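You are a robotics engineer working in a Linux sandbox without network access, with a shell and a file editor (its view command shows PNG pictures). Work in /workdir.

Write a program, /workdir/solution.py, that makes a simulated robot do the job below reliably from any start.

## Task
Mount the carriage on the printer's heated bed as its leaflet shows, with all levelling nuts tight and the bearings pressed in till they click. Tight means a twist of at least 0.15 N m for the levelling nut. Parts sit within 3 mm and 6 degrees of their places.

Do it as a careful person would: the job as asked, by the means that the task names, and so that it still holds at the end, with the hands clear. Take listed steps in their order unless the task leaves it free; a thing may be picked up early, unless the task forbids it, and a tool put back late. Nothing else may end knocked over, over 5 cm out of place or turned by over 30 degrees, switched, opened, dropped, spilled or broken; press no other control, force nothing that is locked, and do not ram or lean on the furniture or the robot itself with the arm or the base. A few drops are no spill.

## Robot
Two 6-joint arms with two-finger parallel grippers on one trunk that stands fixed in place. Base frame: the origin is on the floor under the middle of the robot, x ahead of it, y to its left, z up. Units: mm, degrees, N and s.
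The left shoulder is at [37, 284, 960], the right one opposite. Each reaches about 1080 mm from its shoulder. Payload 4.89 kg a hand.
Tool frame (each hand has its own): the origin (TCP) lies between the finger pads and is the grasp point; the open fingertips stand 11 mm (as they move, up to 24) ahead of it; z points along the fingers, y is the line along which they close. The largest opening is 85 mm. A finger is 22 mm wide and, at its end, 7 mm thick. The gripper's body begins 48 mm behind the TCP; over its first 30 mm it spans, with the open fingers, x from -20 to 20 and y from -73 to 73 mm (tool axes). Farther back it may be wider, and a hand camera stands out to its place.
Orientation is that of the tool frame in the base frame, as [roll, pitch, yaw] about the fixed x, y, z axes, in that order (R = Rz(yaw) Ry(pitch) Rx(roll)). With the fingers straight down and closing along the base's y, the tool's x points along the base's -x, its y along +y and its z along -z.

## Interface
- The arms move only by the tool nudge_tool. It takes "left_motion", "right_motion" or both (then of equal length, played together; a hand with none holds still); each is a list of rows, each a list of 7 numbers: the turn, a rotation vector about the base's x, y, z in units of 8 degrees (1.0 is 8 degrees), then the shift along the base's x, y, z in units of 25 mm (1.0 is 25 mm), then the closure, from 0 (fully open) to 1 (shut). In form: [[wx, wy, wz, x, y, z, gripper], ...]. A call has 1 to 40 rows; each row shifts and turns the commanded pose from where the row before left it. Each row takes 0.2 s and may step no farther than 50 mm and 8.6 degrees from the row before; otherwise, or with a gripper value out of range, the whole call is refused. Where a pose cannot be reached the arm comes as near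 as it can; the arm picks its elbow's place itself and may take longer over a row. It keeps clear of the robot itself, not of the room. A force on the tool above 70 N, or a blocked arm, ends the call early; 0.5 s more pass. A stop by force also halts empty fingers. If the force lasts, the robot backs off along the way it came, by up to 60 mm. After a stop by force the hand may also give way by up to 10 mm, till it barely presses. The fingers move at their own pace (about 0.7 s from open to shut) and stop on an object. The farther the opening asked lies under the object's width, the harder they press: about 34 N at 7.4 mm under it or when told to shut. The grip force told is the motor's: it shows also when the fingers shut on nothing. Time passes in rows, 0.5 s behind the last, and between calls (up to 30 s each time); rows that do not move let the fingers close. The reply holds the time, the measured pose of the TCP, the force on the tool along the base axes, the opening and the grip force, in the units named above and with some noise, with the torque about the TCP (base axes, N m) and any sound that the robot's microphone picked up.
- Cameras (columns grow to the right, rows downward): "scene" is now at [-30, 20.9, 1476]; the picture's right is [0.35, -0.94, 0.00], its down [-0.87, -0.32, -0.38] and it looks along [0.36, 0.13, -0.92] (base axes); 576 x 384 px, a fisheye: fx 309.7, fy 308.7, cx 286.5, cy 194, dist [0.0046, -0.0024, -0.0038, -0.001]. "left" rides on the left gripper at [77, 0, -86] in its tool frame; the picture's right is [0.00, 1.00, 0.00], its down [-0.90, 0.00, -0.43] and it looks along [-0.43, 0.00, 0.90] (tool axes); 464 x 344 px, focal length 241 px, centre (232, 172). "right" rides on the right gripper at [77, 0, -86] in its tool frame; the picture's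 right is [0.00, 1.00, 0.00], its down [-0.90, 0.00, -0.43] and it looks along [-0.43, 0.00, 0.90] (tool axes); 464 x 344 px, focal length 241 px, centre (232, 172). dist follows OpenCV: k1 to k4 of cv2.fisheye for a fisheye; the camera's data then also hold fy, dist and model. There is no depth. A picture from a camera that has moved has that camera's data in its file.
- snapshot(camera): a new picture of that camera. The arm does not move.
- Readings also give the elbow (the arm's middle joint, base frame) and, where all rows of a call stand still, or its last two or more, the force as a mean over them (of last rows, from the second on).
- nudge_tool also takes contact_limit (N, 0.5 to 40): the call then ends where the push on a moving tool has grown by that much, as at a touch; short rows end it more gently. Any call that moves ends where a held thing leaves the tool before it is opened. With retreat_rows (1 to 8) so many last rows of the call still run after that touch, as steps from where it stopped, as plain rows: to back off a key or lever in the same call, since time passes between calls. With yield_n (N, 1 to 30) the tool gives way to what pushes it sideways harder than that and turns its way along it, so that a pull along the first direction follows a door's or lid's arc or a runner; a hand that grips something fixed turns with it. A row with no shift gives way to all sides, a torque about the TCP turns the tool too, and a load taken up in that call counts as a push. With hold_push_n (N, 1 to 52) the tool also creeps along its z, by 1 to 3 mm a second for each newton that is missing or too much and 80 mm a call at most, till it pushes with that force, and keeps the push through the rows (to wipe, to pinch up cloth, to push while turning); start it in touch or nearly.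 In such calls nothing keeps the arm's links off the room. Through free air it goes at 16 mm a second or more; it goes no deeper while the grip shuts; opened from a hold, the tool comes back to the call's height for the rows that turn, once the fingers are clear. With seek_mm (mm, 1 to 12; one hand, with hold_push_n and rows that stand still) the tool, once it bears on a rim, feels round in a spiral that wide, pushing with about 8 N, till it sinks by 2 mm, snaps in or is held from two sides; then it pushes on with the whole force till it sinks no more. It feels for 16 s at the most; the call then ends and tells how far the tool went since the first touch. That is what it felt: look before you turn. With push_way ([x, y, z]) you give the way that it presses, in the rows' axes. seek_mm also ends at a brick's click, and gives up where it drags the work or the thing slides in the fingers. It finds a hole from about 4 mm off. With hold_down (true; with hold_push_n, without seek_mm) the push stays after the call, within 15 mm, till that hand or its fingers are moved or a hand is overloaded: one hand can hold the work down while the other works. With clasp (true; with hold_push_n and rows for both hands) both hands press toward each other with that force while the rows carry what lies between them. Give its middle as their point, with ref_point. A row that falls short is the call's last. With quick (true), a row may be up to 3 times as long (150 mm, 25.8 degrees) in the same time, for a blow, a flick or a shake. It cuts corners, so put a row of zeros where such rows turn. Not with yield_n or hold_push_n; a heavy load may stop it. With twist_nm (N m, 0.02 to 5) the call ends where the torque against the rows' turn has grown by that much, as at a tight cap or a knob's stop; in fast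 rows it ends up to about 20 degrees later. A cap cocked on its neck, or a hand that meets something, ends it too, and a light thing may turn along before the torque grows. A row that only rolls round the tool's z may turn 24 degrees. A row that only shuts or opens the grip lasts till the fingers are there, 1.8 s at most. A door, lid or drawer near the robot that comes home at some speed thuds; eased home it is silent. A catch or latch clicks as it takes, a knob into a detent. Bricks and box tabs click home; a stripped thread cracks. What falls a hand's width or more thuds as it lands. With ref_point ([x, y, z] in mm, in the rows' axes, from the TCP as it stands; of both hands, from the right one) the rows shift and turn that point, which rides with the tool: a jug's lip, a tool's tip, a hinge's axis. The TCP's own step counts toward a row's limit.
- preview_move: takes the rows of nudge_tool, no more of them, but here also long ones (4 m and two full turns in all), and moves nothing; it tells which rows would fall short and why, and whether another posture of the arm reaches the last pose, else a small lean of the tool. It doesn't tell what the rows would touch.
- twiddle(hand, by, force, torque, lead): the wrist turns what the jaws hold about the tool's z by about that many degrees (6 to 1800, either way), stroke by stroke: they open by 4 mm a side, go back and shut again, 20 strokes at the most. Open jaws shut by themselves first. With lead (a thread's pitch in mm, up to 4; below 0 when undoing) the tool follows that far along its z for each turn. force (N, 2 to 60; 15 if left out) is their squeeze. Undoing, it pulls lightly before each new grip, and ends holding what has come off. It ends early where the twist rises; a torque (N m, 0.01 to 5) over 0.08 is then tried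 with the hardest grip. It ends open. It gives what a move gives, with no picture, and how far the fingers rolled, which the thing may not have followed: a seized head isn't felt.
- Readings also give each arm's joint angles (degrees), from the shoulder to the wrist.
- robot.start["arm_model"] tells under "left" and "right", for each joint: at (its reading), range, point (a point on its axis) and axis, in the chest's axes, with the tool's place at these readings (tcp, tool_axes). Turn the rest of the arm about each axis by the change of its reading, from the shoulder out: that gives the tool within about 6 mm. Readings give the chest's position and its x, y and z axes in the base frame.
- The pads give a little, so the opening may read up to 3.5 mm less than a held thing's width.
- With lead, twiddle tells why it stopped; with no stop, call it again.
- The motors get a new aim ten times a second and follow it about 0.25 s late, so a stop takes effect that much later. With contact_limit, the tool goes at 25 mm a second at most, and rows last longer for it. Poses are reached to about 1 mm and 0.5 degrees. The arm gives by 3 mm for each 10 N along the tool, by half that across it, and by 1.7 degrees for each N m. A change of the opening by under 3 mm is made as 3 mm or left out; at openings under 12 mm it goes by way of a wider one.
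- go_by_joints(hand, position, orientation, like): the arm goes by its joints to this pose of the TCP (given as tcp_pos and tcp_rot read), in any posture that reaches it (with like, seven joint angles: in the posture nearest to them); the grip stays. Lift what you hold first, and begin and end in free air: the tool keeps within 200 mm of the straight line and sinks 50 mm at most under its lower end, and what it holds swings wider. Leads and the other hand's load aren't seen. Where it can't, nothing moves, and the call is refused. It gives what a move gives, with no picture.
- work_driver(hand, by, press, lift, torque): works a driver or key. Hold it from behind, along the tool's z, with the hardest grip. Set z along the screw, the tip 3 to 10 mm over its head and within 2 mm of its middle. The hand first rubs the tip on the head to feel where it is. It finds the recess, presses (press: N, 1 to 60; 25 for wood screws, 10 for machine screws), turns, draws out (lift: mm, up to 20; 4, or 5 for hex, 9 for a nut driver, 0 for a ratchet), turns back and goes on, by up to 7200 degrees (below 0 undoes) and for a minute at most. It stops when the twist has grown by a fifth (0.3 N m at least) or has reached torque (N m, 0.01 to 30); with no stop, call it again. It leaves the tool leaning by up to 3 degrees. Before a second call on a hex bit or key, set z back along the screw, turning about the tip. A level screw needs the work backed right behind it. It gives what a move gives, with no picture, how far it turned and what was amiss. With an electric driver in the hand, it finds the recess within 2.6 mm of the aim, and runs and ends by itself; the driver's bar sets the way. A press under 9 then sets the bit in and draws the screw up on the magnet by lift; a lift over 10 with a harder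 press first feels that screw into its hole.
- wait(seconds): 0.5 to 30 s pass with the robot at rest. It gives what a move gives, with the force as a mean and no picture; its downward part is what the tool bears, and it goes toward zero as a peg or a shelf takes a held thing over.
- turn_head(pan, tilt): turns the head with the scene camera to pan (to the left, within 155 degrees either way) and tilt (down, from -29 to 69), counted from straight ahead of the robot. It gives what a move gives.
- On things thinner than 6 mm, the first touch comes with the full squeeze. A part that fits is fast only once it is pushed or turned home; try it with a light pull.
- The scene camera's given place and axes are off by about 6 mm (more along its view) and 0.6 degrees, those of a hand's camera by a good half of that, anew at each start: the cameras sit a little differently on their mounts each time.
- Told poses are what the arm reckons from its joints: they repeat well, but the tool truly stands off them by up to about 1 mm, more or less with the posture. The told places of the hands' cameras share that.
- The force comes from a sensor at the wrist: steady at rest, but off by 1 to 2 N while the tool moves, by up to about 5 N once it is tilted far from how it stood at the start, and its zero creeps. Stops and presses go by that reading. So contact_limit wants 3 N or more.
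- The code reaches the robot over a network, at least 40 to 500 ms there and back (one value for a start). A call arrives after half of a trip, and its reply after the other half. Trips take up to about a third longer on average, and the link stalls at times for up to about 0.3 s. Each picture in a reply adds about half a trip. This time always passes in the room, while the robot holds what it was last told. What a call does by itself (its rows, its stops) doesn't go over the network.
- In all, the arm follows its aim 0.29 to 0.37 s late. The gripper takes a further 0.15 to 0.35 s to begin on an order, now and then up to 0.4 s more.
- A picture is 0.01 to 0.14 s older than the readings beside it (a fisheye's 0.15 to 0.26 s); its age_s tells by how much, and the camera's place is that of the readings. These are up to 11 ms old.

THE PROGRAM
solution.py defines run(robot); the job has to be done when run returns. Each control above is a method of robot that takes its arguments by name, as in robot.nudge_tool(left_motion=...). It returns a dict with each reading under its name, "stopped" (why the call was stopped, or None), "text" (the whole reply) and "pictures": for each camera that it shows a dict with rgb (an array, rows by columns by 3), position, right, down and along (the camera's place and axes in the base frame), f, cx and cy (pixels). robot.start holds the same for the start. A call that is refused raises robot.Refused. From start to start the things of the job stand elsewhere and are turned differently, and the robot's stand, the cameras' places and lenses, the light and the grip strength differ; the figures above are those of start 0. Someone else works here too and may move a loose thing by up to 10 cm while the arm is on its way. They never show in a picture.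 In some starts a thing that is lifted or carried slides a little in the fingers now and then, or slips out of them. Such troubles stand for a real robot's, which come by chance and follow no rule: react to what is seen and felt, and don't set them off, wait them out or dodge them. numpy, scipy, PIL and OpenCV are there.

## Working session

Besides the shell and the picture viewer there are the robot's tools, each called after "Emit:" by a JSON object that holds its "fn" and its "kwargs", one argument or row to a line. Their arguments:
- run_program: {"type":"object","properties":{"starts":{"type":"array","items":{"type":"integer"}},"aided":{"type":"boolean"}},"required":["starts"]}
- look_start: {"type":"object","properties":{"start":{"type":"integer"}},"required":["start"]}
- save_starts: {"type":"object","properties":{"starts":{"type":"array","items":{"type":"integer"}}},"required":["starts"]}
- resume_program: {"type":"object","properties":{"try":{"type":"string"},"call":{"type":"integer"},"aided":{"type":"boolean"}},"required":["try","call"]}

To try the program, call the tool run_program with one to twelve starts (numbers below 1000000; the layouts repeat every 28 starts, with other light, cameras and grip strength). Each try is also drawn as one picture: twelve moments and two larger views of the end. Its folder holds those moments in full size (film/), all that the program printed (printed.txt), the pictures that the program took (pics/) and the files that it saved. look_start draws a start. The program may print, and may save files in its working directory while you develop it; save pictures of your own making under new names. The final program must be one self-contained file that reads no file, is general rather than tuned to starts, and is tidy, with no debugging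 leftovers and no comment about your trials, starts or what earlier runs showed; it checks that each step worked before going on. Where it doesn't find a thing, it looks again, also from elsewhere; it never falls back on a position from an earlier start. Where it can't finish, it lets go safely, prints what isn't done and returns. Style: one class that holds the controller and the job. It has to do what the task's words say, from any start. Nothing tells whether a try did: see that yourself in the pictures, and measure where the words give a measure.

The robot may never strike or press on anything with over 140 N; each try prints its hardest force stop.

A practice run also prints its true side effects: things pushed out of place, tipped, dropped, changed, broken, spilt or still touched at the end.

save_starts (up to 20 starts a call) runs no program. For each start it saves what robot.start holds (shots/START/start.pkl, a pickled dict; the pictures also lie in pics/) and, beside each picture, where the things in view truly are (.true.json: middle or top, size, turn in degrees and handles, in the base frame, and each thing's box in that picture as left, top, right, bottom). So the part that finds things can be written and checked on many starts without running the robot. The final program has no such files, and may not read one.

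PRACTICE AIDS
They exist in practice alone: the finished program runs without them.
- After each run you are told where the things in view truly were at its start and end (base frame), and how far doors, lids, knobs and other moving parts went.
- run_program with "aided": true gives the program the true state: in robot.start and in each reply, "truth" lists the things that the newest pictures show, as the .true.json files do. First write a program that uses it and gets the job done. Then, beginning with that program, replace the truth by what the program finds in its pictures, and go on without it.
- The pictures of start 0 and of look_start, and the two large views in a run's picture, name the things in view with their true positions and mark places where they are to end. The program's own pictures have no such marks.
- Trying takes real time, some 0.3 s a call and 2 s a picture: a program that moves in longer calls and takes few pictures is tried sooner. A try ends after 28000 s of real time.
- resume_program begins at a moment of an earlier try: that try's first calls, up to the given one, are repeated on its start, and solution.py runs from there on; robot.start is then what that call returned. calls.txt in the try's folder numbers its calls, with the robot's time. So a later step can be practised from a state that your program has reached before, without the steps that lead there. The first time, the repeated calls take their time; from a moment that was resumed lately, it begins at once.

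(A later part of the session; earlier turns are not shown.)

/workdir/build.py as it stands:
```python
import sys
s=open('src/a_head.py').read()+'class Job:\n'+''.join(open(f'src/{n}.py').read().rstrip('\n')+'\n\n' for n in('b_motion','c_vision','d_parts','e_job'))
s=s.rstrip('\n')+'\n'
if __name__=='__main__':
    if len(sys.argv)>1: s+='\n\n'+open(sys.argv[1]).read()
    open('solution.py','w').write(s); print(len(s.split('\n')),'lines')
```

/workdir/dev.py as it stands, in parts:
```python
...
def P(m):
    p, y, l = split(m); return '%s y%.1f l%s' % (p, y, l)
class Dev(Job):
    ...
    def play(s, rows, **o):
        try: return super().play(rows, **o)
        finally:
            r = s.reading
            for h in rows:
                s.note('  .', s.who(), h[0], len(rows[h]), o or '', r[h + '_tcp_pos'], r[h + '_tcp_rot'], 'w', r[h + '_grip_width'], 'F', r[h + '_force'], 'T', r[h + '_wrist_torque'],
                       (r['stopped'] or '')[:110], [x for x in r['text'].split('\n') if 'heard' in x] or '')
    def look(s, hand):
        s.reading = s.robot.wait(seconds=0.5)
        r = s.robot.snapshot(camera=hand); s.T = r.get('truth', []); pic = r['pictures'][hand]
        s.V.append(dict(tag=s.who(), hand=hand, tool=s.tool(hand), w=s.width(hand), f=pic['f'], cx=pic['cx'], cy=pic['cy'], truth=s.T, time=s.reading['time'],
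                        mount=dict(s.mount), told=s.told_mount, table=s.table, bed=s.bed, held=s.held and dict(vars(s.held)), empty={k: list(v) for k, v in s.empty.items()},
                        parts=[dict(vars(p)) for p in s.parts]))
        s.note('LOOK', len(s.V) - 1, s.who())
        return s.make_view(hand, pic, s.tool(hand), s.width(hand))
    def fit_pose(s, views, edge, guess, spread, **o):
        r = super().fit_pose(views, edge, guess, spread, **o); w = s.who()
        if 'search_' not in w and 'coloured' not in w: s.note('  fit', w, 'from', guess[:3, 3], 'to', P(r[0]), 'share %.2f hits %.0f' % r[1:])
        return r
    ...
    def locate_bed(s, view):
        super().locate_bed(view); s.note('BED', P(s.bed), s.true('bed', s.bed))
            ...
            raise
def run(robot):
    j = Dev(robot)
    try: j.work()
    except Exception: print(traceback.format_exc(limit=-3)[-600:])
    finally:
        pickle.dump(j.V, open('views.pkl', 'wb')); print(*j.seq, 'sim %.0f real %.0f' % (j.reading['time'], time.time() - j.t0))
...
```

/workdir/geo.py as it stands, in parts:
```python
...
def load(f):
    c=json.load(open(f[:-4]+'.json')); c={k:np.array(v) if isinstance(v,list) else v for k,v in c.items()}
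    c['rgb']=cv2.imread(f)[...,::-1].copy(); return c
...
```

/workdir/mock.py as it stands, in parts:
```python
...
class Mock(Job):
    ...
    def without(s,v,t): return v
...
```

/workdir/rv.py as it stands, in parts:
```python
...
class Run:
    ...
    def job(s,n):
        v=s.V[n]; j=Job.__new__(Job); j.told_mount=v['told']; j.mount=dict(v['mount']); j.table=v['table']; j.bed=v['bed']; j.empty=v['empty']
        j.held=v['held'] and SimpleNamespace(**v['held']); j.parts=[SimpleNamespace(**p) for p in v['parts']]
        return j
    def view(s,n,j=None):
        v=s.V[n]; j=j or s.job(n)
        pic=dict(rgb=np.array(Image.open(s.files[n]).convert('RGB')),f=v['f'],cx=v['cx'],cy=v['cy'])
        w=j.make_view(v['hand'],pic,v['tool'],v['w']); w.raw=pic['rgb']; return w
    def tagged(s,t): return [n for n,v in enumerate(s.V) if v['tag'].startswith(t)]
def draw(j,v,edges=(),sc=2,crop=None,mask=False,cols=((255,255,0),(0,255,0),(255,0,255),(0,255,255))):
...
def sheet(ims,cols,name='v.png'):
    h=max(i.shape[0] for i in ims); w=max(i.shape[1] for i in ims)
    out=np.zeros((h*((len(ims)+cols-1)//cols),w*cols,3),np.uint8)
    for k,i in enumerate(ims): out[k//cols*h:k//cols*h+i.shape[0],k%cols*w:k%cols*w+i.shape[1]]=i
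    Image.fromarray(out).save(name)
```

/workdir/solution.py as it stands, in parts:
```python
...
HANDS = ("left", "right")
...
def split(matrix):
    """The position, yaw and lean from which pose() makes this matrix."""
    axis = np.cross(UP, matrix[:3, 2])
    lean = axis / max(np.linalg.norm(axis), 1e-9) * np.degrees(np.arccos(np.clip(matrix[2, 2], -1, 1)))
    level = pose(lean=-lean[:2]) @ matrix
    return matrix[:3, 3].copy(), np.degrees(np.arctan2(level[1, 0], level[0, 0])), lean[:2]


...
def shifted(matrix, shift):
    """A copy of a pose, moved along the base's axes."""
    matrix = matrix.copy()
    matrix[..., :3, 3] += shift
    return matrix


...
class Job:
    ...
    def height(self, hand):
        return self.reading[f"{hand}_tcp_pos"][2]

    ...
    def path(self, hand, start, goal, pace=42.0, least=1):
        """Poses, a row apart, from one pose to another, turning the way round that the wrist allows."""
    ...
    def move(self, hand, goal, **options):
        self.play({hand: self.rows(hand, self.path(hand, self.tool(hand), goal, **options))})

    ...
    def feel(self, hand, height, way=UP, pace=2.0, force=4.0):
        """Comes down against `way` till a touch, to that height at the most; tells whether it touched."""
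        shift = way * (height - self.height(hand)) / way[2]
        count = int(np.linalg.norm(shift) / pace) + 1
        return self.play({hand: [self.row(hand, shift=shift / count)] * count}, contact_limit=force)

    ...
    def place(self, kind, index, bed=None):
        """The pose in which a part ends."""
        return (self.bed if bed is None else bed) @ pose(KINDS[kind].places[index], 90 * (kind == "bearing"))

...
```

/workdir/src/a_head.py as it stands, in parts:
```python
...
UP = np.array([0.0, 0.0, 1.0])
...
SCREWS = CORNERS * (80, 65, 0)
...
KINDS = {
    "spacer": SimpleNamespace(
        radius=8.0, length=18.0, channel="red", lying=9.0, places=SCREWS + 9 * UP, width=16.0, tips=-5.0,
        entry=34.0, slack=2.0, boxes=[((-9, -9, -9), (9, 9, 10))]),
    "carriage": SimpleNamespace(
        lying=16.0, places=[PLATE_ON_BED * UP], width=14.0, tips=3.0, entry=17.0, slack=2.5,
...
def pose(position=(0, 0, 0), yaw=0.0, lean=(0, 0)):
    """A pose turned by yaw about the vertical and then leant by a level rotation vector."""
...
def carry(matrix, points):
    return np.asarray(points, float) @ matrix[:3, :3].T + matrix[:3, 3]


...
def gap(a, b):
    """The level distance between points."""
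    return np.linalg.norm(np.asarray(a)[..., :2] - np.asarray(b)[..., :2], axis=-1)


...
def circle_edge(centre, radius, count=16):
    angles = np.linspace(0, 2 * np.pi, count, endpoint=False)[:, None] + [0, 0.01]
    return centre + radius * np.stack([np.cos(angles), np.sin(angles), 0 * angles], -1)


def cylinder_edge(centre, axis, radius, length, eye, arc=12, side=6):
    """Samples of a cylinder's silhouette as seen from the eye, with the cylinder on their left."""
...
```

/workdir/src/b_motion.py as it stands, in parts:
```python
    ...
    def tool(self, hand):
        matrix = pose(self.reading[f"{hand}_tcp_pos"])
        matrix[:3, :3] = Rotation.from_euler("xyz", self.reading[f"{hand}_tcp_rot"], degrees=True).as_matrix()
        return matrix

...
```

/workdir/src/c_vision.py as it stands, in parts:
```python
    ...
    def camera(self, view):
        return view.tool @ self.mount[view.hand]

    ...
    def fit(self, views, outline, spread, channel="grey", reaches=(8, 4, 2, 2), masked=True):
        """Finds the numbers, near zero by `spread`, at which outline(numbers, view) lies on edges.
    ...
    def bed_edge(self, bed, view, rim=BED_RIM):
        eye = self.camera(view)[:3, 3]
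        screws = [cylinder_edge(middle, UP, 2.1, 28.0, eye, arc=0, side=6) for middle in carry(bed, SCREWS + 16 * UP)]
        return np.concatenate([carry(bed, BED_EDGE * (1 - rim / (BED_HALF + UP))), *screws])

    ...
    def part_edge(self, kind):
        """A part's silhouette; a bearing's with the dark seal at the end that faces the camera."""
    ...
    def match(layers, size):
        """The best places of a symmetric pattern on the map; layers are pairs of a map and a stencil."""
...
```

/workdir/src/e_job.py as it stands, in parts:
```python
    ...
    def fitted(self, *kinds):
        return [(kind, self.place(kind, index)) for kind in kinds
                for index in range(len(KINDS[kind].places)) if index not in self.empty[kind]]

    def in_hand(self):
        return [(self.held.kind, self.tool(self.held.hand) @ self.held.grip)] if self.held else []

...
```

View /workdir/v.png

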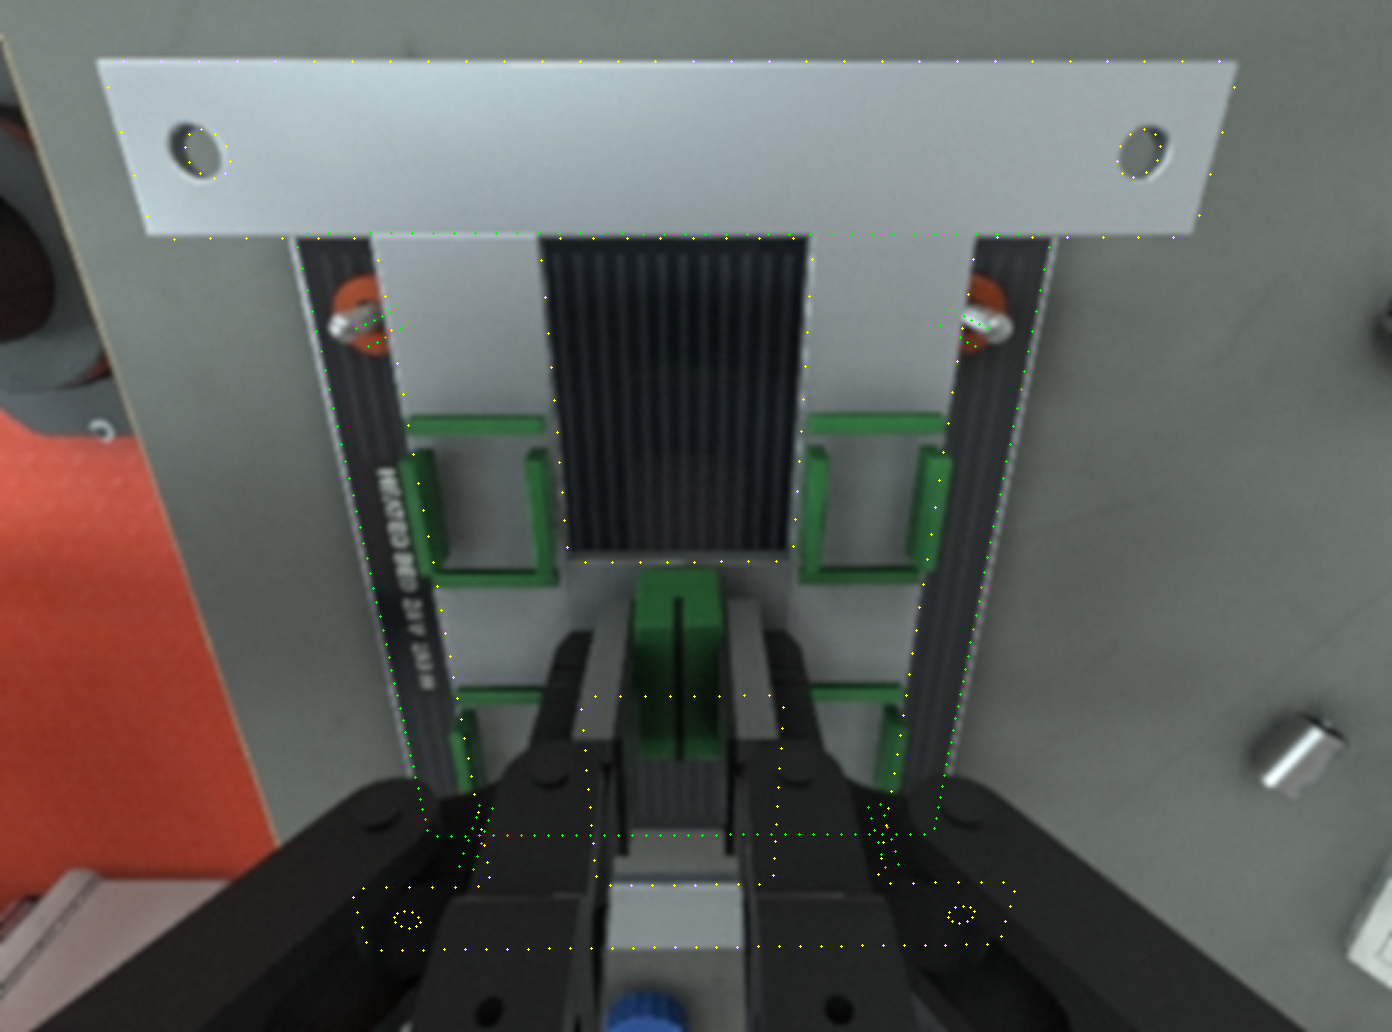

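```bash
cd /workdir && cat > t15.py <<'EOF'
from rv import *
ims=[]
for name,kind,k in (('019_start61','nut',0),('019_start61','nut',3),('019_start64','nut',9),('019_start64','spacer',3),('019_start61','bearing',0),('019_start64','bearing',2)):
    R=Run(name)
    n=[n for n in R.tagged('put_on') if R.V[n]['held']['kind']==kind][k]
    j=R.job(n); h=j.held; v=R.view(n); e=v.tool@h.grip
    jb=R.job(n+1)
    ims.append(draw(j,v,[j.part_edge(kind)(e,v),j.bed_edge(jb.bed,v)],sc=2,crop=(102,40,362,300)))
sheet(ims,3)
EOF
python3 t15.py
```

```text
(no output)
```

View /workdir/v.png

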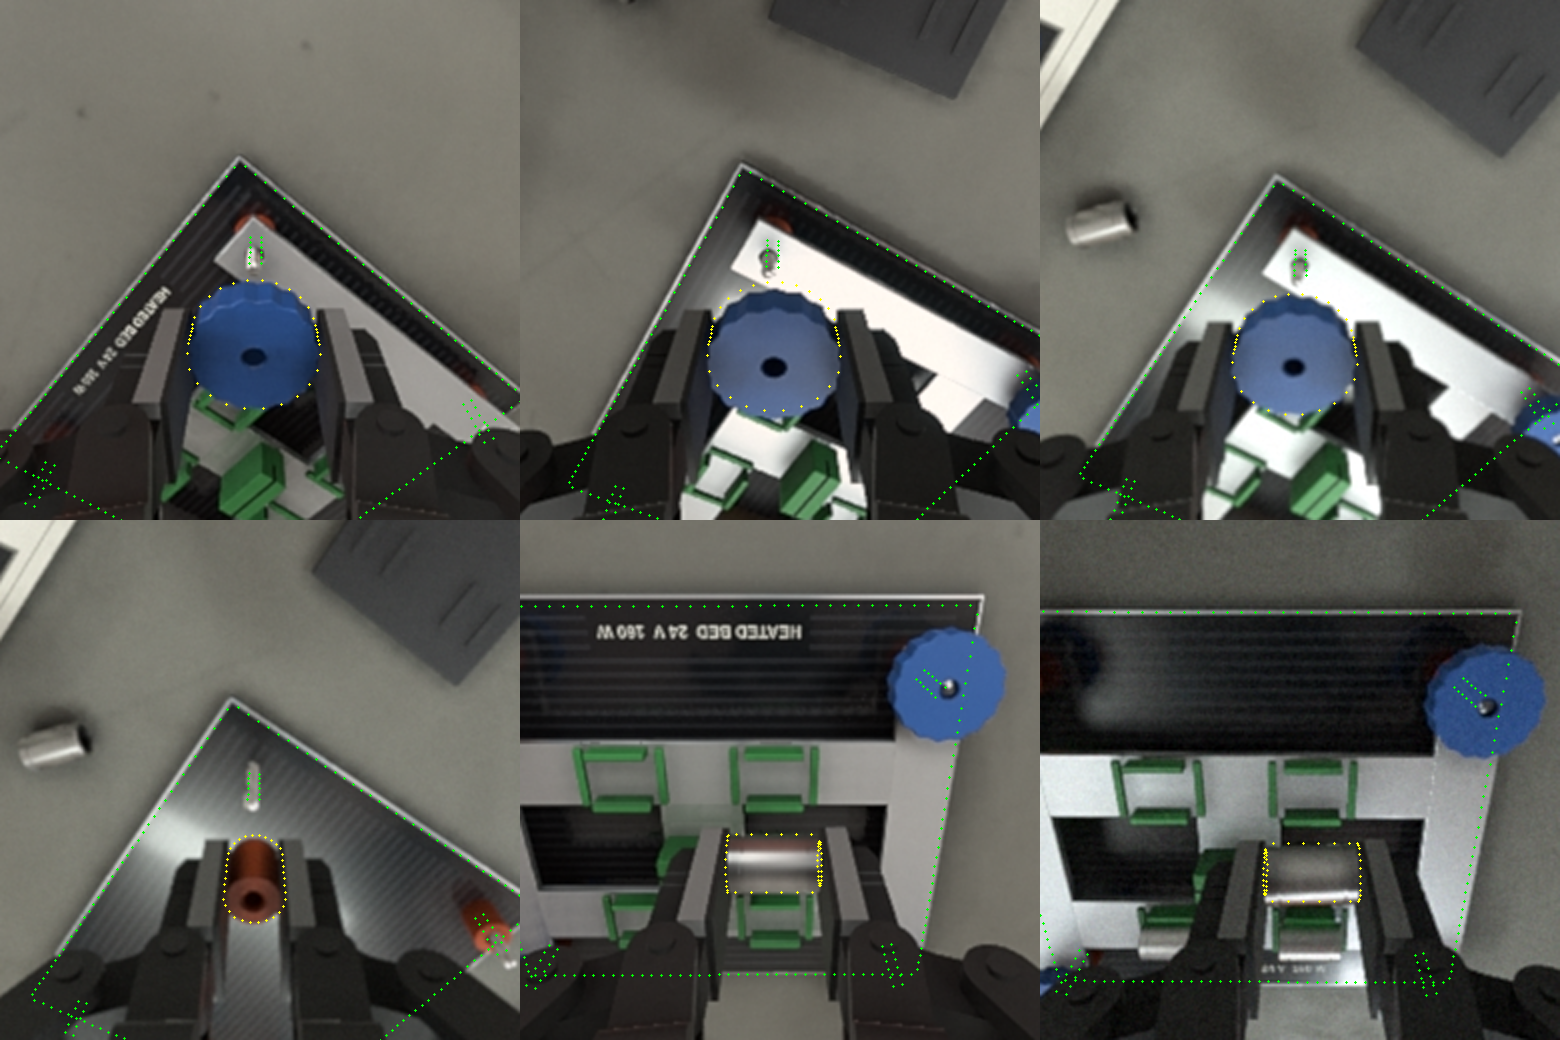

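```bash
cd /workdir && cat > att.py <<'EOF'
from rv import *
import re
def attempts(names):
    out=[]
    for name in names:
        R=Run(name); n=None
        for l in open(R.dir+'/dev.txt'):
            m=re.match(r'\d+ LOOK (\d+) put_on',l)
            if m: n=int(m[1])
            if 'feel<put_on' in l and n is not None:
                a=re.findall(r'\[([-\d., ]+)\]',l); p,r=[np.array(eval(x)) for x in a[:2]]
                T=pose(p); T[:3,:3]=Rotation.from_euler('xyz',r,degrees=True).as_matrix()
                k=R.V[n]['held']['kind']
                ok=p[2]<{'spacer':790,'nut':802,'carriage':803,'bearing':798}[k]
                out.append((R,n,k,T,ok)); n=None
    return out
ALL=['019_start%d'%s for s in (56,57,61,64,72,76)]
EOF
cat > t16.py <<'EOF'
from att import *
import matplotlib; matplotlib.use('Agg'); import matplotlib.pyplot as plt
A=[a for a in attempts(ALL) if a[2] in('spacer','nut')]
def held_edge(j,kind,squash):
    sh=KINDS[kind]
    def edge(numbers,view,e):
        part=e@pose((numbers[0],numbers[1],0)); eye=j.camera(view)[:3,3]
        o=cylinder_edge(part[:3,3],part[:3,2],sh.radius+numbers[2],sh.length+2*numbers[2]*0,eye)
        hole=carry(part,circle_edge(UP*sh.length/2,3+numbers[3],24)[:,::-1])
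        p=carry(np.linalg.inv(view.tool),np.concatenate([o,hole])); c=carry(np.linalg.inv(view.tool),part[:3,3])
        p[...,1]=c[1]+(p[...,1]-c[1])*squash
        return carry(view.tool,p)
    return edge
rows=[]
for R,n,kind,T,ok in A:
    j=R.job(n); v=R.view(n); h=j.held; e=v.tool@h.grip
    ed=held_edge(j,kind,min(R.V[n]['w']/16,1) if kind=='spacer' else 1)
    num,sh,hits=j.fit([v],lambda x,w:ed(x,w,e),(3,3,.5,.5),channel=KINDS[kind].channel,reaches=(5,3,2,2),masked=False)
    grip=h.grip@pose((num[0],num[1],0))
    j.locate_bed(v); bed0=j.bed
    vm=j.without(v,j.fitted(*KINDS)+j.in_hand())
    bed1,s1,h1=j.fit_pose([vm],j.bed_edge,bed0,(20,20,3,5,0,0),reaches=(2,2))
    def miss(grip,bed):
        b=carry(T@grip,(0,0,-9)); S=carry(bed,SCREWS); s=S[gap(S,b).argmin()]
        return ((b-s)*(1,1,0))@T[:3,:2]
    r=[miss(h.grip,bed0),miss(grip,bed0),miss(grip,bed1)]
    rows.append((kind,ok,r,R.dir[-2:]+v.hand[0]))
    print(R.dir[-2:],v.hand[0],n,kind[0],int(ok),'hand',(grip-h.grip)[:2,3],num[2:],'%.2f'%sh,'miss',r[1],'%.2f'%np.hypot(*r[1]),'dz %.1f'%(bed1[2,3]-bed0[2,3]),r[2],'%.2f'%np.hypot(*r[2]))
f,ax=plt.subplots(2,3,figsize=(15,10))
for i,k in enumerate(('spacer','nut')):
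  for c in range(3):
    a=ax[i,c]; a.add_patch(plt.Circle((0,0),1,fill=False)); a.set_xlim(-2.5,2.5); a.set_ylim(-2.5,2.5); a.grid()
    for kind,ok,r,t in rows:
        if kind==k: a.plot(*r[c],'go' if ok else 'rx'); a.text(*r[c],t,fontsize=7)
plt.tight_layout(); plt.savefig('v.png',dpi=90)
EOF
python3 t16.py
```

```text
Traceback (most recent call last):
  File "/workdir/t16.py", line 2, in <module>
    import matplotlib; matplotlib.use('Agg'); import matplotlib.pyplot as plt
    ^^^^^^^^^^^^^^^^^
ModuleNotFoundError: No module named 'matplotlib'
```

View /workdir/v.png

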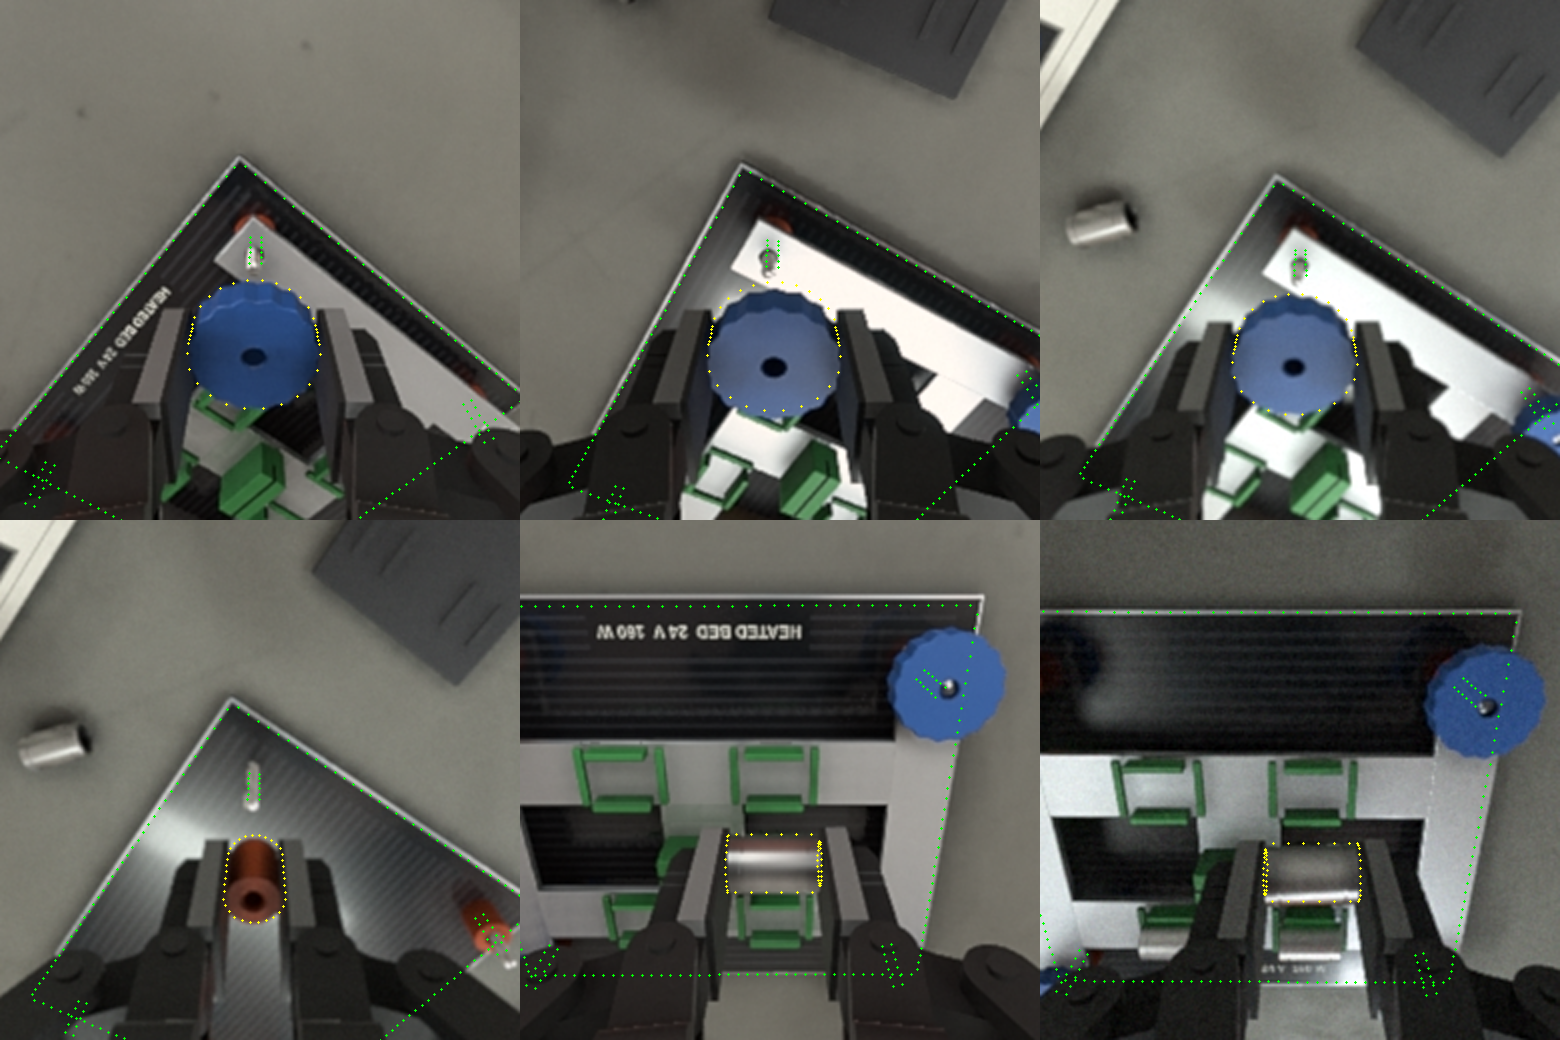

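```bash
cd /workdir && cat >> att.py <<'EOF'
def scatter(pts,title='',S=400,lim=2.5):
    im=np.full((S,S,3),255,np.uint8); k=S/2/lim; P=lambda p:(int(S/2+k*p[0]),int(S/2-k*p[1]))
    cv2.circle(im,P((0,0)),int(k),(0,0,0),1); cv2.line(im,P((-lim,0)),P((lim,0)),(200,)*3); cv2.line(im,P((0,-lim)),P((0,lim)),(200,)*3); cv2.rectangle(im,(0,0),(S-1,S-1),(0,0,0))
    for p,ok,t in pts:
        cv2.circle(im,P(p),4,(0,170,0) if ok else (255,0,0),-1); cv2.putText(im,t,(P(p)[0]+4,P(p)[1]),0,.3,(80,)*3)
    cv2.putText(im,title,(5,15),0,.5,(0,0,0)); return im
EOF
python3 - <<'EOF'
s=open('/workdir/t16.py').read()
s=s.replace("import matplotlib; matplotlib.use('Agg'); import matplotlib.pyplot as plt\n","")
s=s[:s.index('f,ax=')]+"sheet([scatter([(r[c],ok,t) for kind,ok,r,t in rows if kind==k],k+str(c)) for k in('spacer','nut') for c in range(3)],3)\n"
open('/workdir/t16.py','w').write(s)
EOF
python3 t16.py | cut -c1-75
```

```text
Traceback (most recent call last):
  File "/workdir/t16.py", line 19, in <module>
    j.locate_bed(v); bed0=j.bed
    ~~~~~~~~~~~~^^^
  File "<string>", line 817, in locate_bed
  File "<string>", line 814, in in_hand
  File "<string>", line 203, in tool
AttributeError: 'Job' object has no attribute 'reading'
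```

```bash
cd /workdir && sed -i "s/^        return j$/        j.tool=lambda hand: v['tool']; j.width=lambda hand: v['w']\n        return j/" rv.py && python3 t16.py | cut -c1-75
```

```text
56 r 25 s 1 hand [ 0.21 -1.07] [-0.6  -0.14] 0.58 miss [ 0.15 -0.91] 0.92 d
56 l 37 s 1 hand [-1.16 -0.79] [-0.02 -0.12] 0.45 miss [-0.78 -0.27] 0.83 d
56 r 41 s 0 hand [-0.47 -0.97] [-0.08  0.36] 0.59 miss [ 0.2  -0.86] 0.88 d
56 r 42 s 0 hand [-0.48 -0.87] [-0.04  0.3 ] 0.59 miss [0.1  0.19] 0.21 dz 
56 r 43 s 1 hand [-0.48 -0.86] [-0.11  0.3 ] 0.64 miss [-0.79 -1.2 ] 1.44 d
56 l 47 s 0 hand [-0.64 -0.23] [-0.27 -0.04] 0.44 miss [-0.51 -0.39] 0.65 d
56 l 48 s 0 hand [-0.61 -0.14] [-0.3 -0.2] 0.59 miss [-0.48  1.08] 1.18 dz 
56 l 49 s 0 hand [-0.63 -0.24] [-0.21 -0.19] 0.49 miss [-0.55 -1.64] 1.73 d
56 l 50 s 0 hand [-0.74 -0.16] [-0.15 -0.16] 0.47 miss [ 0.42 -0.19] 0.46 d
56 l 51 s 0 hand [-0.56 -0.21] [-0.33 -0.15] 0.54 miss [-2.22 -0.3 ] 2.24 d
57 r 14 s 0 hand [-0.36 -0.32] [-0.55 -0.45] 0.56 miss [-0.1  -0.58] 0.58 d
57 r 15 s 0 hand [-0.19 -0.27] [-0.29 -0.4 ] 0.62 miss [-0.53  0.42] 0.68 d
57 r 16 s 1 hand [-0.25 -0.27] [-0.31 -0.41] 0.56 miss [-0.26 -1.38] 1.40 d
57 l 20 s 0 hand [ 0.29 -0.4 ] [-0.03 -0.1 ] 0.49 miss [-0.14 -0.17] 0.22 d
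57 l 21 s 0 hand [ 0.32 -0.39] [ 0.01 -0.05] 0.48 miss [ 0.26 -0.01] 0.26 d
57 l 22 s 1 hand [ 0.35 -0.34] [ 0.01 -0.05] 0.49 miss [ 0.78 -1.55] 1.74 d
57 r 26 s 0 hand [-0.11 -0.36] [-0.19 -0.06] 0.51 miss [-0.56 -0.77] 0.95 d
57 r 27 s 1 hand [-0.09 -0.38] [-0.2  -0.14] 0.52 miss [-0.17  0.28] 0.33 d
57 r 39 s 0 hand [ 0.   -0.34] [-0.03  0.26] 0.50 miss [-0.12 -0.35] 0.37 d
57 r 40 s 1 hand [-0.01 -0.34] [-0.17  0.12] 0.54 miss [-0.07  0.13] 0.15 d
61 l 23 s 1 hand [-0.28  0.14] [-0.2   0.05] 0.36 miss [-0.29 -0.12] 0.32 d
61 l 27 s 0 hand [0.08 0.1 ] [-0.25  0.02] 0.49 miss [0.52 0.01] 0.52 dz -0
61 l 28 s 1 hand [0.14 0.05] [-0.2  -0.02] 0.58 miss [0.17 0.69] 0.71 dz -0
61 r 32 s 1 hand [-0.46  0.06] [-0.41 -0.21] 0.59 miss [-0.3   0.02] 0.30 d
61 l 36 s 1 hand [-0.43  0.14] [-0.05 -0.08] 0.44 miss [-0.31  0.44] 0.54 d
61 r 44 n 1 hand [ 0.12 -0.18] [-0.42 -0.04] 0.92 miss [ 0.89 -0.76] 1.17 d
61 r 47 n 0 hand [0.03 0.03] [-0.36 -0.14] 0.86 miss [ 0.14 -0.2 ] 0.24 dz 
61 r 48 n 1 hand [0.01 0.05] [-0.35 -0.17] 0.85 miss [0.35 0.53] 0.63 dz -0
61 r 71 n 1 hand [-0.44 -0.03] [-0.42 -0.24] 0.74 miss [ 0.02 -0.64] 0.64 d
61 r 74 n 1 hand [-0.32 -0.11] [-0.32 -0.18] 0.82 miss [-0.01 -0.55] 0.56 d
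64 l 14 s 1 hand [-0.05 -0.07] [-0.13  0.08] 0.52 miss [-0.38 -0.27] 0.46 d
64 l 18 s 0 hand [ 0.3  -0.05] [-0.2  -0.41] 0.63 miss [0.56 0.  ] 0.56 dz 
64 l 19 s 1 hand [0.11 0.23] [-0.18 -0.4 ] 0.59 miss [0.21 1.1 ] 1.13 dz -0
64 r 23 s 0 hand [-0.86 -0.34] [-0.33 -0.13] 0.58 miss [-0.71 -0.3 ] 0.77 d
64 r 24 s 0 hand [-0.97 -0.44] [-0.3  -0.07] 0.62 miss [-0.31  0.34] 0.46 d
64 r 25 s 0 hand [-0.95 -0.46] [-0.27 -0.07] 0.60 miss [-0.75 -0.97] 1.22 d
64 r 26 s 1 hand [-0.92 -0.47] [-0.36  0.03] 0.56 miss [ 0.65 -0.59] 0.88 d
64 l 30 s 1 hand [-0.46  0.03] [-0.24  0.07] 0.33 miss [-0.45  0.44] 0.63 d
64 r 38 n 0 hand [ 0.22 -0.53] [-0.25 -0.35] 0.90 miss [-0.08 -0.57] 0.58 d
64 r 39 n 0 hand [ 0.1 -0.6] [-0.22 -0.29] 0.88 miss [0.17 0.21] 0.28 dz -0
64 r 40 n 0 hand [ 0.15 -0.58] [-0.26 -0.31] 0.88 miss [-0.02 -1.16] 1.16 d
64 r 41 n 1 hand [ 0.14 -0.55] [-0.21 -0.33] 0.85 miss [ 1.27 -0.95] 1.59 d
64 r 44 n 0 hand [-0.21 -0.41] [-0.23 -0.07] 0.71 miss [-0.46 -0.14] 0.49 d
64 r 45 n 0 hand [-0.21 -0.45] [-0.27 -0.01] 0.70 miss [-0.15  0.33] 0.36 d
64 r 46 n 0 hand [-0.22 -0.48] [-0.32  0.01] 0.71 miss [ 0.21 -0.68] 0.71 d
64 r 47 n 1 hand [-0.2  -0.48] [-0.28 -0.02] 0.72 miss [ 0.33 -0.24] 0.40 d
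64 r 59 n 1 hand [-0.39 -0.3 ] [-0.5  -0.49] 0.83 miss [ 0.18 -0.25] 0.31 d
64 r 66 n 1 hand [-0.42 -0.3 ] [-0.35 -0.41] 0.84 miss [0.38 0.31] 0.49 dz 
72 l 24 s 0 hand [ 0.03 -0.03] [-0.08  0.11] 0.43 miss [-0.04  0.04] 0.05 d
72 l 25 s 0 hand [ 0.09 -0.14] [-0.11 -0.23] 0.52 miss [0.17 0.  ] 0.17 dz 
72 l 26 s 1 hand [ 0.07 -0.2 ] [-0.14 -0.16] 0.55 miss [ 0.22 -1.31] 1.33 d
```

```bash
cd /workdir && sed -n '1,8p' runs/019_start64/calls.txt | cut -c1-150; python3 - <<'EOF'
from rv import *
R=Run('019_start64')
for n in (14,18,23,34,38,44): print(n,R.V[n]['tag'],R.files[n][-16:],R.V[n]['time'],R.V[n]['held']['kind'] if R.V[n]['held'] else None)
EOF
grep -n "snapshot" runs/019_start64/calls.txt | sed -n '15p;24p;35p;39p'; cat runs/019_start64/printed.txt | tail -5; awk '$1>=200 && $1<=250' runs/019_start64/dev.txt | grep "settle\|feel" | cut -c1-140
```

```text
1 1.7 s nudge_tool
2 4.1 s nudge_tool
3 5.3 s wait
4 5.6 s snapshot
5 7.0 s wait
6 7.2 s snapshot
7 9.3 s nudge_tool
8 10.6 s wait
14 put_on<fit_next<step ics/072_left.png 104.0 spacer
18 put_on<fit_next<step ics/098_left.png 142.0 spacer
23 put_on<fit_next<step cs/140_right.png 204.2 spacer
34 put_on<fit_next<step cs/221_right.png 325.7 carriage
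38 put_on<fit_next<step cs/244_right.png 361.6 nut
44 put_on<fit_next<step cs/323_right.png 527.2 nut
57:57 104.2 s snapshot
113:113 204.4 s snapshot
186:186 326.0 s snapshot
207:207 361.9 s snapshot
t688 Looking again: the nut slid in the fingers
The carriage is mounted.
Ls Ls Rs Ls Rc Rn 0.22 Rn 0.23 Rn ! Rn 0.22 Ln Rn~5 Rn 0.24 0.23 0.28 0.27 0.23 Rb Rb Lb Rb~0 Rb sim 1328 real 2089
206   . move<settle<put_on r 2  [741.6, -77.4, 810.8] [180.0, 0.0, -10.1] w 13.6 F [0.0, -0.5, 0.2] T [0.09, 0.01, 0.04]  
208   . feel<put_on<fit_next r 21 {'contact_limit': 4.0} [741.9, -77.3, 804.4] [180.0, -0.2, -10.1] w 14.8 F [0.0, -0.3, -0.5] T [0.06, 0.01
214   . move<settle<put_on r 2  [741.4, -78.5, 810.6] [180.0, -0.2, -10.1] w 14.8 F [0.0, -0.1, 0.2] T [0.06, 0.03, 0.02]  
215   . move<settle<put_on r 2  [741.5, -78.5, 813.7] [-180.0, 0.3, -9.6] w 14.8 F [0.0, -0.8, -0.1] T [0.13, 0.02, 0.03]  
216   . move<settle<put_on r 2  [741.2, -77.4, 810.6] [180.0, -0.2, -10.1] w 14.8 F [0.1, -0.7, -0.2] T [0.1, 0.04, 0.01]  
218   . move<settle<put_on r 2  [741.4, -78.4, 813.8] [-179.9, -0.2, -10.1] w 14.8 F [0.0, -0.3, -0.9] T [0.05, 0.03, 0.01]  
220   . feel<put_on<fit_next r 22 {'contact_limit': 4.0} [742.0, -78.3, 804.5] [-179.8, -0.1, -10.0] w 14.8 F [-0.2, 0.9, 0.3] T [0.07, -0.0
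225   . move<settle<put_on r 2  [741.8, -77.3, 810.9] [179.6, -0.2, -10.1] w 14.8 F [0.2, -0.3, 0.1] T [0.05, 0.03, 0.02]  
227   . move<settle<put_on r 2  [741.5, -76.0, 813.4] [-179.8, -0.1, -10.1] w 14.8 F [-0.2, -0.7, -0.7] T [0.12, -0.02, 0.01]  
228   . move<settle<put_on r 2  [741.7, -77.4, 811.7] [-179.9, -0.1, -10.1] w 14.8 F [0.2, -0.6, -0.5] T [0.09, 0.02, 0.02]  
229   . move<settle<put_on r 2  [741.3, -76.1, 813.5] [-179.9, 0.4, -9.6] w 14.8 F [0.2, 0.5, -0.2] T [-0.07, 0.05, 0.01]  
231   . move<settle<put_on r 2  [741.3, -77.4, 810.1] [179.7, -0.2, -10.1] w 14.8 F [0.0, 0.1, 0.0] T [-0.02, 0.02, 0.04]  
232   . move<settle<put_on r 2  [742.0, -75.8, 814.2] [-179.9, -0.1, -10.0] w 14.8 F [-0.2, -0.3, -0.9] T [0.05, -0.01, 0.04]  
233   . move<settle<put_on r 2  [740.8, -77.0, 810.5] [-179.9, -0.1, -10.0] w 14.8 F [0.1, -1.0, -0.5] T [0.13, 0.01, 0.03]  
235   . move<settle<put_on r 2  [742.1, -76.1, 813.5] [-179.9, -0.1, -10.0] w 14.8 F [0.0, -0.9, -0.7] T [0.14, 0.0, 0.02]  
236   . move<settle<put_on r 2  [741.1, -76.8, 810.7] [180.0, 0.4, -10.0] w 14.8 F [0.6, -0.6, -0.1] T [0.1, 0.08, 0.0]  
238   . feel<put_on<fit_next r 21 {'contact_limit': 4.0} [741.8, -77.0, 804.3] [180.0, 0.4, -10.0] w 14.8 F [0.1, -0.3, -0.6] T [-0.02, 0.01
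244   . move<settle<put_on r 2  [742.3, -78.1, 810.5] [-179.9, 0.0, -10.0] w 14.8 F [0.1, 0.4, -0.3] T [-0.06, 0.03, 0.03]  
249   . feel<put_on<fit_next r 20 {'contact_limit': 4.0} [742.5, -77.9, 772.2] [-179.9, -0.1, -10.0] w 14.8 F [0.5, -0.3, 1.1] T [0.07, 0.04
```

```bash
cd /workdir && cat > t17.py <<'EOF'
from att import *
for name in ('019_start56','019_start57','019_start64'):
    R=Run(name); last=None
    for n,V in enumerate(R.V):
        if not V['tag'].startswith(('put_on','confirm')) or (V['held'] and V['held']['kind'] in('carriage','bearing')): continue
        j=R.job(n); v=R.view(n)
        try: j.locate_bed(v)
        except RuntimeError: continue
        S=carry(j.bed,SCREWS); s=S[gap(S,v.tool[:3,3]).argmin()]
        if gap(s,v.tool[:3,3])>10: continue
        if last is None or gap(s,last)>10: last=s; print(); print(name[-2:],v.hand[0],n,s[:2],end=' ')
        else: print(V['tag'][0],((s-last)@v.tool[:3,:2]),end=' ')
EOF
python3 t17.py
```

```text
56 r 16 [885.84 -62.24] p [-0.07 -0.05] c [0.07 0.15] 
56 l 37 [876.5   96.42] c [-0.12 -0.11] 
56 r 41 [744.64  88.17] p [-0.09 -0.25] p [ 0.35 -0.04] c [-0.15 -0.37] 
56 l 47 [757.87 -71.85] p [ 0.07 -0.19] p [-0.2   0.17] p [-0.33 -0.05] p [-0.2  -0.02] 
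57 r 14 [ 807.19 -107.61] p [0.11 0.23] p [0.01 1.04] c [-0.22  1.09] 
57 l 20 [676.36  51.64] p [0.15 0.14] p [0.07 0.06] c [0.18 0.02] 
57 r 26 [ 676.04 -108.03] p [ 0.41 -0.09] c [ 0.2  -0.13] 
57 r 39 [806.54  52.1 ] p [-0.25 -0.63] c [-0.2  -0.54] 
64 l 14 [537.47 -56.89] c [-0.12  0.31] 
64 l 18 [ 650.56 -169.51] p [0.26 0.19] c [-0.01  0.  ] 
64 r 23 [741.98 -77.27] p [-0.28  0.13] p [-0.49  0.26] p [-0.77  0.6 ] c [-0.71  0.61] 
64 l 30 [628.42  35.21] c [-0.16 -0.04] 
64 r 38 [536.54 -57.06] p [ 0.13 -0.01] p [ 0.06 -0.01] p [0.07 0.26] 
64 r 44 [ 649.57 -169.6 ] p [-0.18  0.2 ] p [-0.27  0.19] p [0.2 0.2] 
64 r 50 [741.68 -77.19] p [0.01 0.13] 
64 r 66 [627.8   35.66] 
```

```bash
cd /workdir && cat > mkexp.py <<'EOF'
"""python3 mkexp.py body.py run:view ... -> solution.py that resumes at those views"""
import sys,subprocess,base64
body=sys.argv[1]; specs=sys.argv[2:]
from rv import *
states={}
for sp in specs:
    name,n=sp.split(':'); R=Run(name); V=R.V[int(n)]
    L=lambda x: x.tolist() if isinstance(x,np.ndarray) else {k:L(v) for k,v in x.items()} if isinstance(x,dict) else [L(v) for v in x] if isinstance(x,list) else float(x) if isinstance(x,np.floating) else x
    states[V['time']]=L({k:V[k] for k in('hand','mount','told','table','bed','held','empty','parts','w')})
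    calls=[l.split() for l in open(R.dir+'/calls.txt')]; sn=[c for c in calls if c[-1]=='snapshot']; print(sp,R.dir,'call',sn[int(n)][0])
dev=open('dev.py').read(); dev=dev[:dev.index('def run(robot)')]
out=src+'\n\n'+dev+'\nMOST=5\nSTATES=%r\n'%states+'''
def restore(robot):
    S=STATES[min(STATES,key=lambda t:abs(t-robot.start['time']))]
    A=lambda d:{k:np.array(v) if isinstance(v,list) else v for k,v in d.items()}
    pic=robot.start['pictures'][S['hand']]; robot.start['pictures']={h:pic for h in HANDS}
    j=Dev(robot); j.mount=A(S['mount']); j.told_mount=A(S['told']); j.table=S['table']; j.bed=np.array(S['bed']); j.empty=S['empty']; j.calibrated=True
    j.held=S['held'] and SimpleNamespace(**A(S['held'])); j.parts=[SimpleNamespace(**A(p)) for p in S['parts']]
    j.opening[S['hand']]=j.held.width-8 if j.held else S['w']
    return j,S['hand']
def run(robot):
    j,hand=restore(robot)
    try: body(j,hand)
    except Exception: print(traceback.format_exc(limit=-3)[-800:])
    finally: pickle.dump(j.V, open('views.pkl', 'wb'))
'''+open(body).read()
open('solution.py','w').write(out)
EOF
cat > x1.py <<'EOF'
def body(j,hand):
    kind=j.held.kind; shape=KINDS[kind]; top=j.tool(hand); rng=np.random.default_rng(1); log=[]
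    index=gap(carry(j.bed,SCREWS),top[:3,3]).argmin()
    turn=pose(yaw=split(np.linalg.inv(j.bed)@top@j.held.grip)[1])
    for k in range(14):
        j.move(hand,top); v=j.look(hand); j.locate_bed(v)
        for i in range(4):
            off=rng.uniform(-1.4,1.4,2)+(0.5,-0.2)
            goal=j.place(kind,index)@turn@np.linalg.inv(j.held.grip)@pose((*off,0))
            tip=goal[2,3]+(33 if kind=='spacer' else 11)
            a=j.path(hand,j.tool(hand),shifted(j.tool(hand),UP*(tip+8-j.height(hand))),20)
            b=j.path(hand,a[-1],shifted(goal,UP*(tip+8-goal[2,3])),20); c=j.path(hand,b[-1],shifted(goal,UP*(tip+3-goal[2,3])),3)
            j.play({hand:j.rows(hand,np.concatenate([a,b[1:],c[1:]]))}); pre=j.tool(hand)
            j.feel(hand,tip-5,pace=1.5); end=j.tool(hand)
            log.append((len(j.V)-1,pre,end,tip,j.reading[hand+'_force'],goal))
            j.move(hand,shifted(end,UP*(tip+8-end[2,3])),pace=5)
    pickle.dump(log,open('log.pkl','wb')); print([round(l[2][2,3]-l[3]) for l in log])
EOF
python3 mkexp.py x1.py 019_start64:23 019_start64:38
```

```text
019_start64:23 runs/019_start64 call 113
019_start64:38 runs/019_start64 call 207
```

Emit:
{"fn": "resume_program", "kwargs": {
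  "try": "019_start64",
  "call": 113,
  "aided": true
}}

```text
start 64: the program ran to its end; ended at 541 s after 210 calls; force stops 0; side effects: hb spacer2 is still touched; picture: runs/020_start64/film.png
truly, at the start (base frame, mm): heated bed middle [640.0, -67.0, 759.0], turned -45.0 degrees; bed carriage middle [493.0, 83.0, 763.0], turned 40.0 degrees; levelling nut middle [550.0, -194.0, 747.0], turned 61.0 degrees; linear bearing middle [767.0, -2.0, 747.0], turned -85.0 degrees; levelling nut middle [712.0, -272.0, 747.0], turned 164.0 degrees; linear bearing middle [623.0, -235.0, 747.0], turned -125.0 degrees; levelling nut middle [727.0, -352.0, 747.0], turned 73.0 degrees; linear bearing middle [649.0, -290.0, 747.0], turned -72.0 degrees; levelling nut middle [940.0, -129.0, 747.0], turned 116.0 degrees; linear bearing middle [494.0, -116.0, 747.0], turned -27.0 degrees; printer bed leaflet middle [793.0, 182.0, 873.0], turned -52.0 degrees; red lead middle [846.0, -450.0, 742.0]; blue lead middle [910.0, -387.0, 742.0]; red plug middle [912.0, -549.0, 746.0], turned -135.0 degrees; red plug middle [944.0, -516.0, 746.0], turned -135.0 degrees; bearing rack middle [824.0, -173.0, 743.0], turned -45.0 degrees
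truly, at the end (base frame, mm): heated bed middle [636.0, -69.0, 759.0], turned -46.0 degrees; bed carriage middle [493.0, 83.0, 763.0], turned 40.0 degrees; silicone spacer middle [644.0, -172.0, 754.0], turned 129.0 degrees; silicone spacer middle [738.0, -79.0, 795.0], turned 56.0 degrees; levelling nut middle [550.0, -194.0, 747.0], turned 61.0 degrees; linear bearing middle [767.0, -2.0, 747.0], turned -85.0 degrees; levelling nut middle [712.0, -272.0, 747.0], turned 164.0 degrees; linear bearing middle [623.0, -235.0, 747.0], turned -125.0 degrees; levelling nut middle [727.0, -352.0, 747.0], turned 73.0 degrees; levelling nut middle [940.0, -129.0, 747.0], turned 116.0 degrees; linear bearing middle [494.0, -116.0, 747.0], turned -27.0 degrees; bearing rack middle [824.0, -173.0, 743.0], turned -45.0 degrees; printer bed leaflet middle [793.0, 182.0, 873.0], turned -52.0 degrees; blue lead middle [910.0, -387.0, 742.0]
[-1, -1, -6, -6, -1, -5, -1, -1, -4, -5, 0, -1, -2, -5, -2, -1, -4, -4, -2, 0, -5, -1, -6, -5, -1, -5, -2, 0, 0, -1, -1, -6, -1, -1, -1, -1, -5, -5, -1, -5, -5, -5, -6, -1, -5, 0, -1, -5, -1, -2, -4, -1, -1, -5, -5, -1]
```

Emit:
{"fn": "resume_program", "kwargs": {
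  "try": "019_start64",
  "call": 207,
  "aided": true
}}

```text
start 64: the program ran to its end; ended at 690 s after 210 calls; force stops 0; side effects: hb nut1 is still touched; picture: runs/021_start64/film.png
truly, at the start (base frame, mm): heated bed middle [640.0, -67.0, 759.0], turned -45.0 degrees; bed carriage middle [493.0, 83.0, 763.0], turned 40.0 degrees; levelling nut middle [550.0, -194.0, 747.0], turned 61.0 degrees; linear bearing middle [767.0, -2.0, 747.0], turned -85.0 degrees; levelling nut middle [712.0, -272.0, 747.0], turned 164.0 degrees; linear bearing middle [623.0, -235.0, 747.0], turned -125.0 degrees; levelling nut middle [727.0, -352.0, 747.0], turned 73.0 degrees; linear bearing middle [649.0, -290.0, 747.0], turned -72.0 degrees; levelling nut middle [940.0, -129.0, 747.0], turned 116.0 degrees; linear bearing middle [494.0, -116.0, 747.0], turned -27.0 degrees; printer bed leaflet middle [793.0, 182.0, 873.0], turned -52.0 degrees; red lead middle [846.0, -450.0, 742.0]; blue lead middle [910.0, -387.0, 742.0]; red plug middle [912.0, -549.0, 746.0], turned -135.0 degrees; red plug middle [944.0, -516.0, 746.0], turned -135.0 degrees; bearing rack middle [824.0, -173.0, 743.0], turned -45.0 degrees
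truly, at the end (base frame, mm): heated bed middle [634.0, -68.0, 759.0], turned -45.0 degrees; bed carriage middle [635.0, -68.0, 774.0], turned -45.0 degrees; silicone spacer middle [531.0, -59.0, 754.0], turned -140.0 degrees; silicone spacer middle [623.0, 35.0, 754.0], turned 56.0 degrees; levelling nut middle [533.0, -59.0, 793.0], turned 16.0 degrees; linear bearing middle [767.0, -2.0, 747.0], turned -85.0 degrees; levelling nut middle [712.0, -272.0, 747.0], turned 164.0 degrees; linear bearing middle [623.0, -235.0, 747.0], turned -125.0 degrees; levelling nut middle [727.0, -352.0, 747.0], turned 73.0 degrees; levelling nut middle [940.0, -129.0, 747.0], turned 116.0 degrees; linear bearing middle [494.0, -116.0, 747.0], turned -27.0 degrees; carriage rest middle [493.0, 83.0, 746.0], turned 40.0 degrees; bearing rack middle [824.0, -173.0, 743.0], turned -45.0 degrees; printer bed leaflet middle [793.0, 182.0, 873.0], turned -52.0 degrees
[0, 1, 0, -5, -6, 0, 1, 1, 0, 0, -6, 0, -6, 1, 1, 1, 0, 0, 0, 0, 0, -5, -5, 0, 1, -1, 0, 0, -1, -6, 0, 0, -5, 0, 0, 0, -5, -1, -1, -5, -5, -6, -6, -6, 0, -6, 0, 1, 1, 0, -4, -6, -4, -5, -5, 0]
```

```bash
cd /workdir && cat > t18.py <<'EOF'
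from att import *
ims=[]
for name in ('020_start64','021_start64'):
    R=Run(name); log=pickle.load(open(R.dir+'/log.pkl','rb'))
    R.files=R.files[-len(R.V):]
    S=[]
    for n in range(len(R.V)):
        j=R.job(n); v=R.view(n); j.locate_bed(v); s=carry(j.bed,SCREWS); S.append(s[gap(s,v.tool[:3,3]).argmin()])
    S=np.array(S); print(((S-S[0])@v.tool[:3,:2]).T.round(1))
    P=[[],[],[]]
    for k,(n,pre,end,tip,F,goal) in enumerate(log):
        ok=end[2,3]<tip-3.2; g=R.job(n).held.grip
        m=lambda T,s:((carry(T@g,(0,0,-9))-s)*(1,1,0))@T[:3,:2]
        s=S[n]+(S[min(n+1,len(S)-1)]-S[n])*(k%4)/4
        P[0].append((m(pre,s),ok,str(k))); P[1].append((m(end,s),ok,str(k)))
        P[2].append((m(end,s)-m(pre,s),ok,''))
    ims+=[scatter(p,S=500) for p in P]
sheet(ims,3)
EOF
python3 t18.py
```

```text
[[ 0.  -0.2 -0.4 -1.5 -1.6 -2.2 -1.9 -2.1 -2.7 -2.3 -2.5 -2.4 -3.5 -3.5]
 [ 0.   0.5  0.3  0.5  1.1  2.1  2.7  3.4  3.8  3.7  3.9  3.8  3.8  4. ]]
[[ 0.   0.8  0.9  1.5  2.7  2.7  2.8  2.9  3.4  3.6  3.4  4.1  4.3  4.9]
 [ 0.  -0.  -0.9 -1.3  0.5  0.5 -0.1  0.3  0.1  0.1  0.6 -0.6 -1.3 -0.7]]
```

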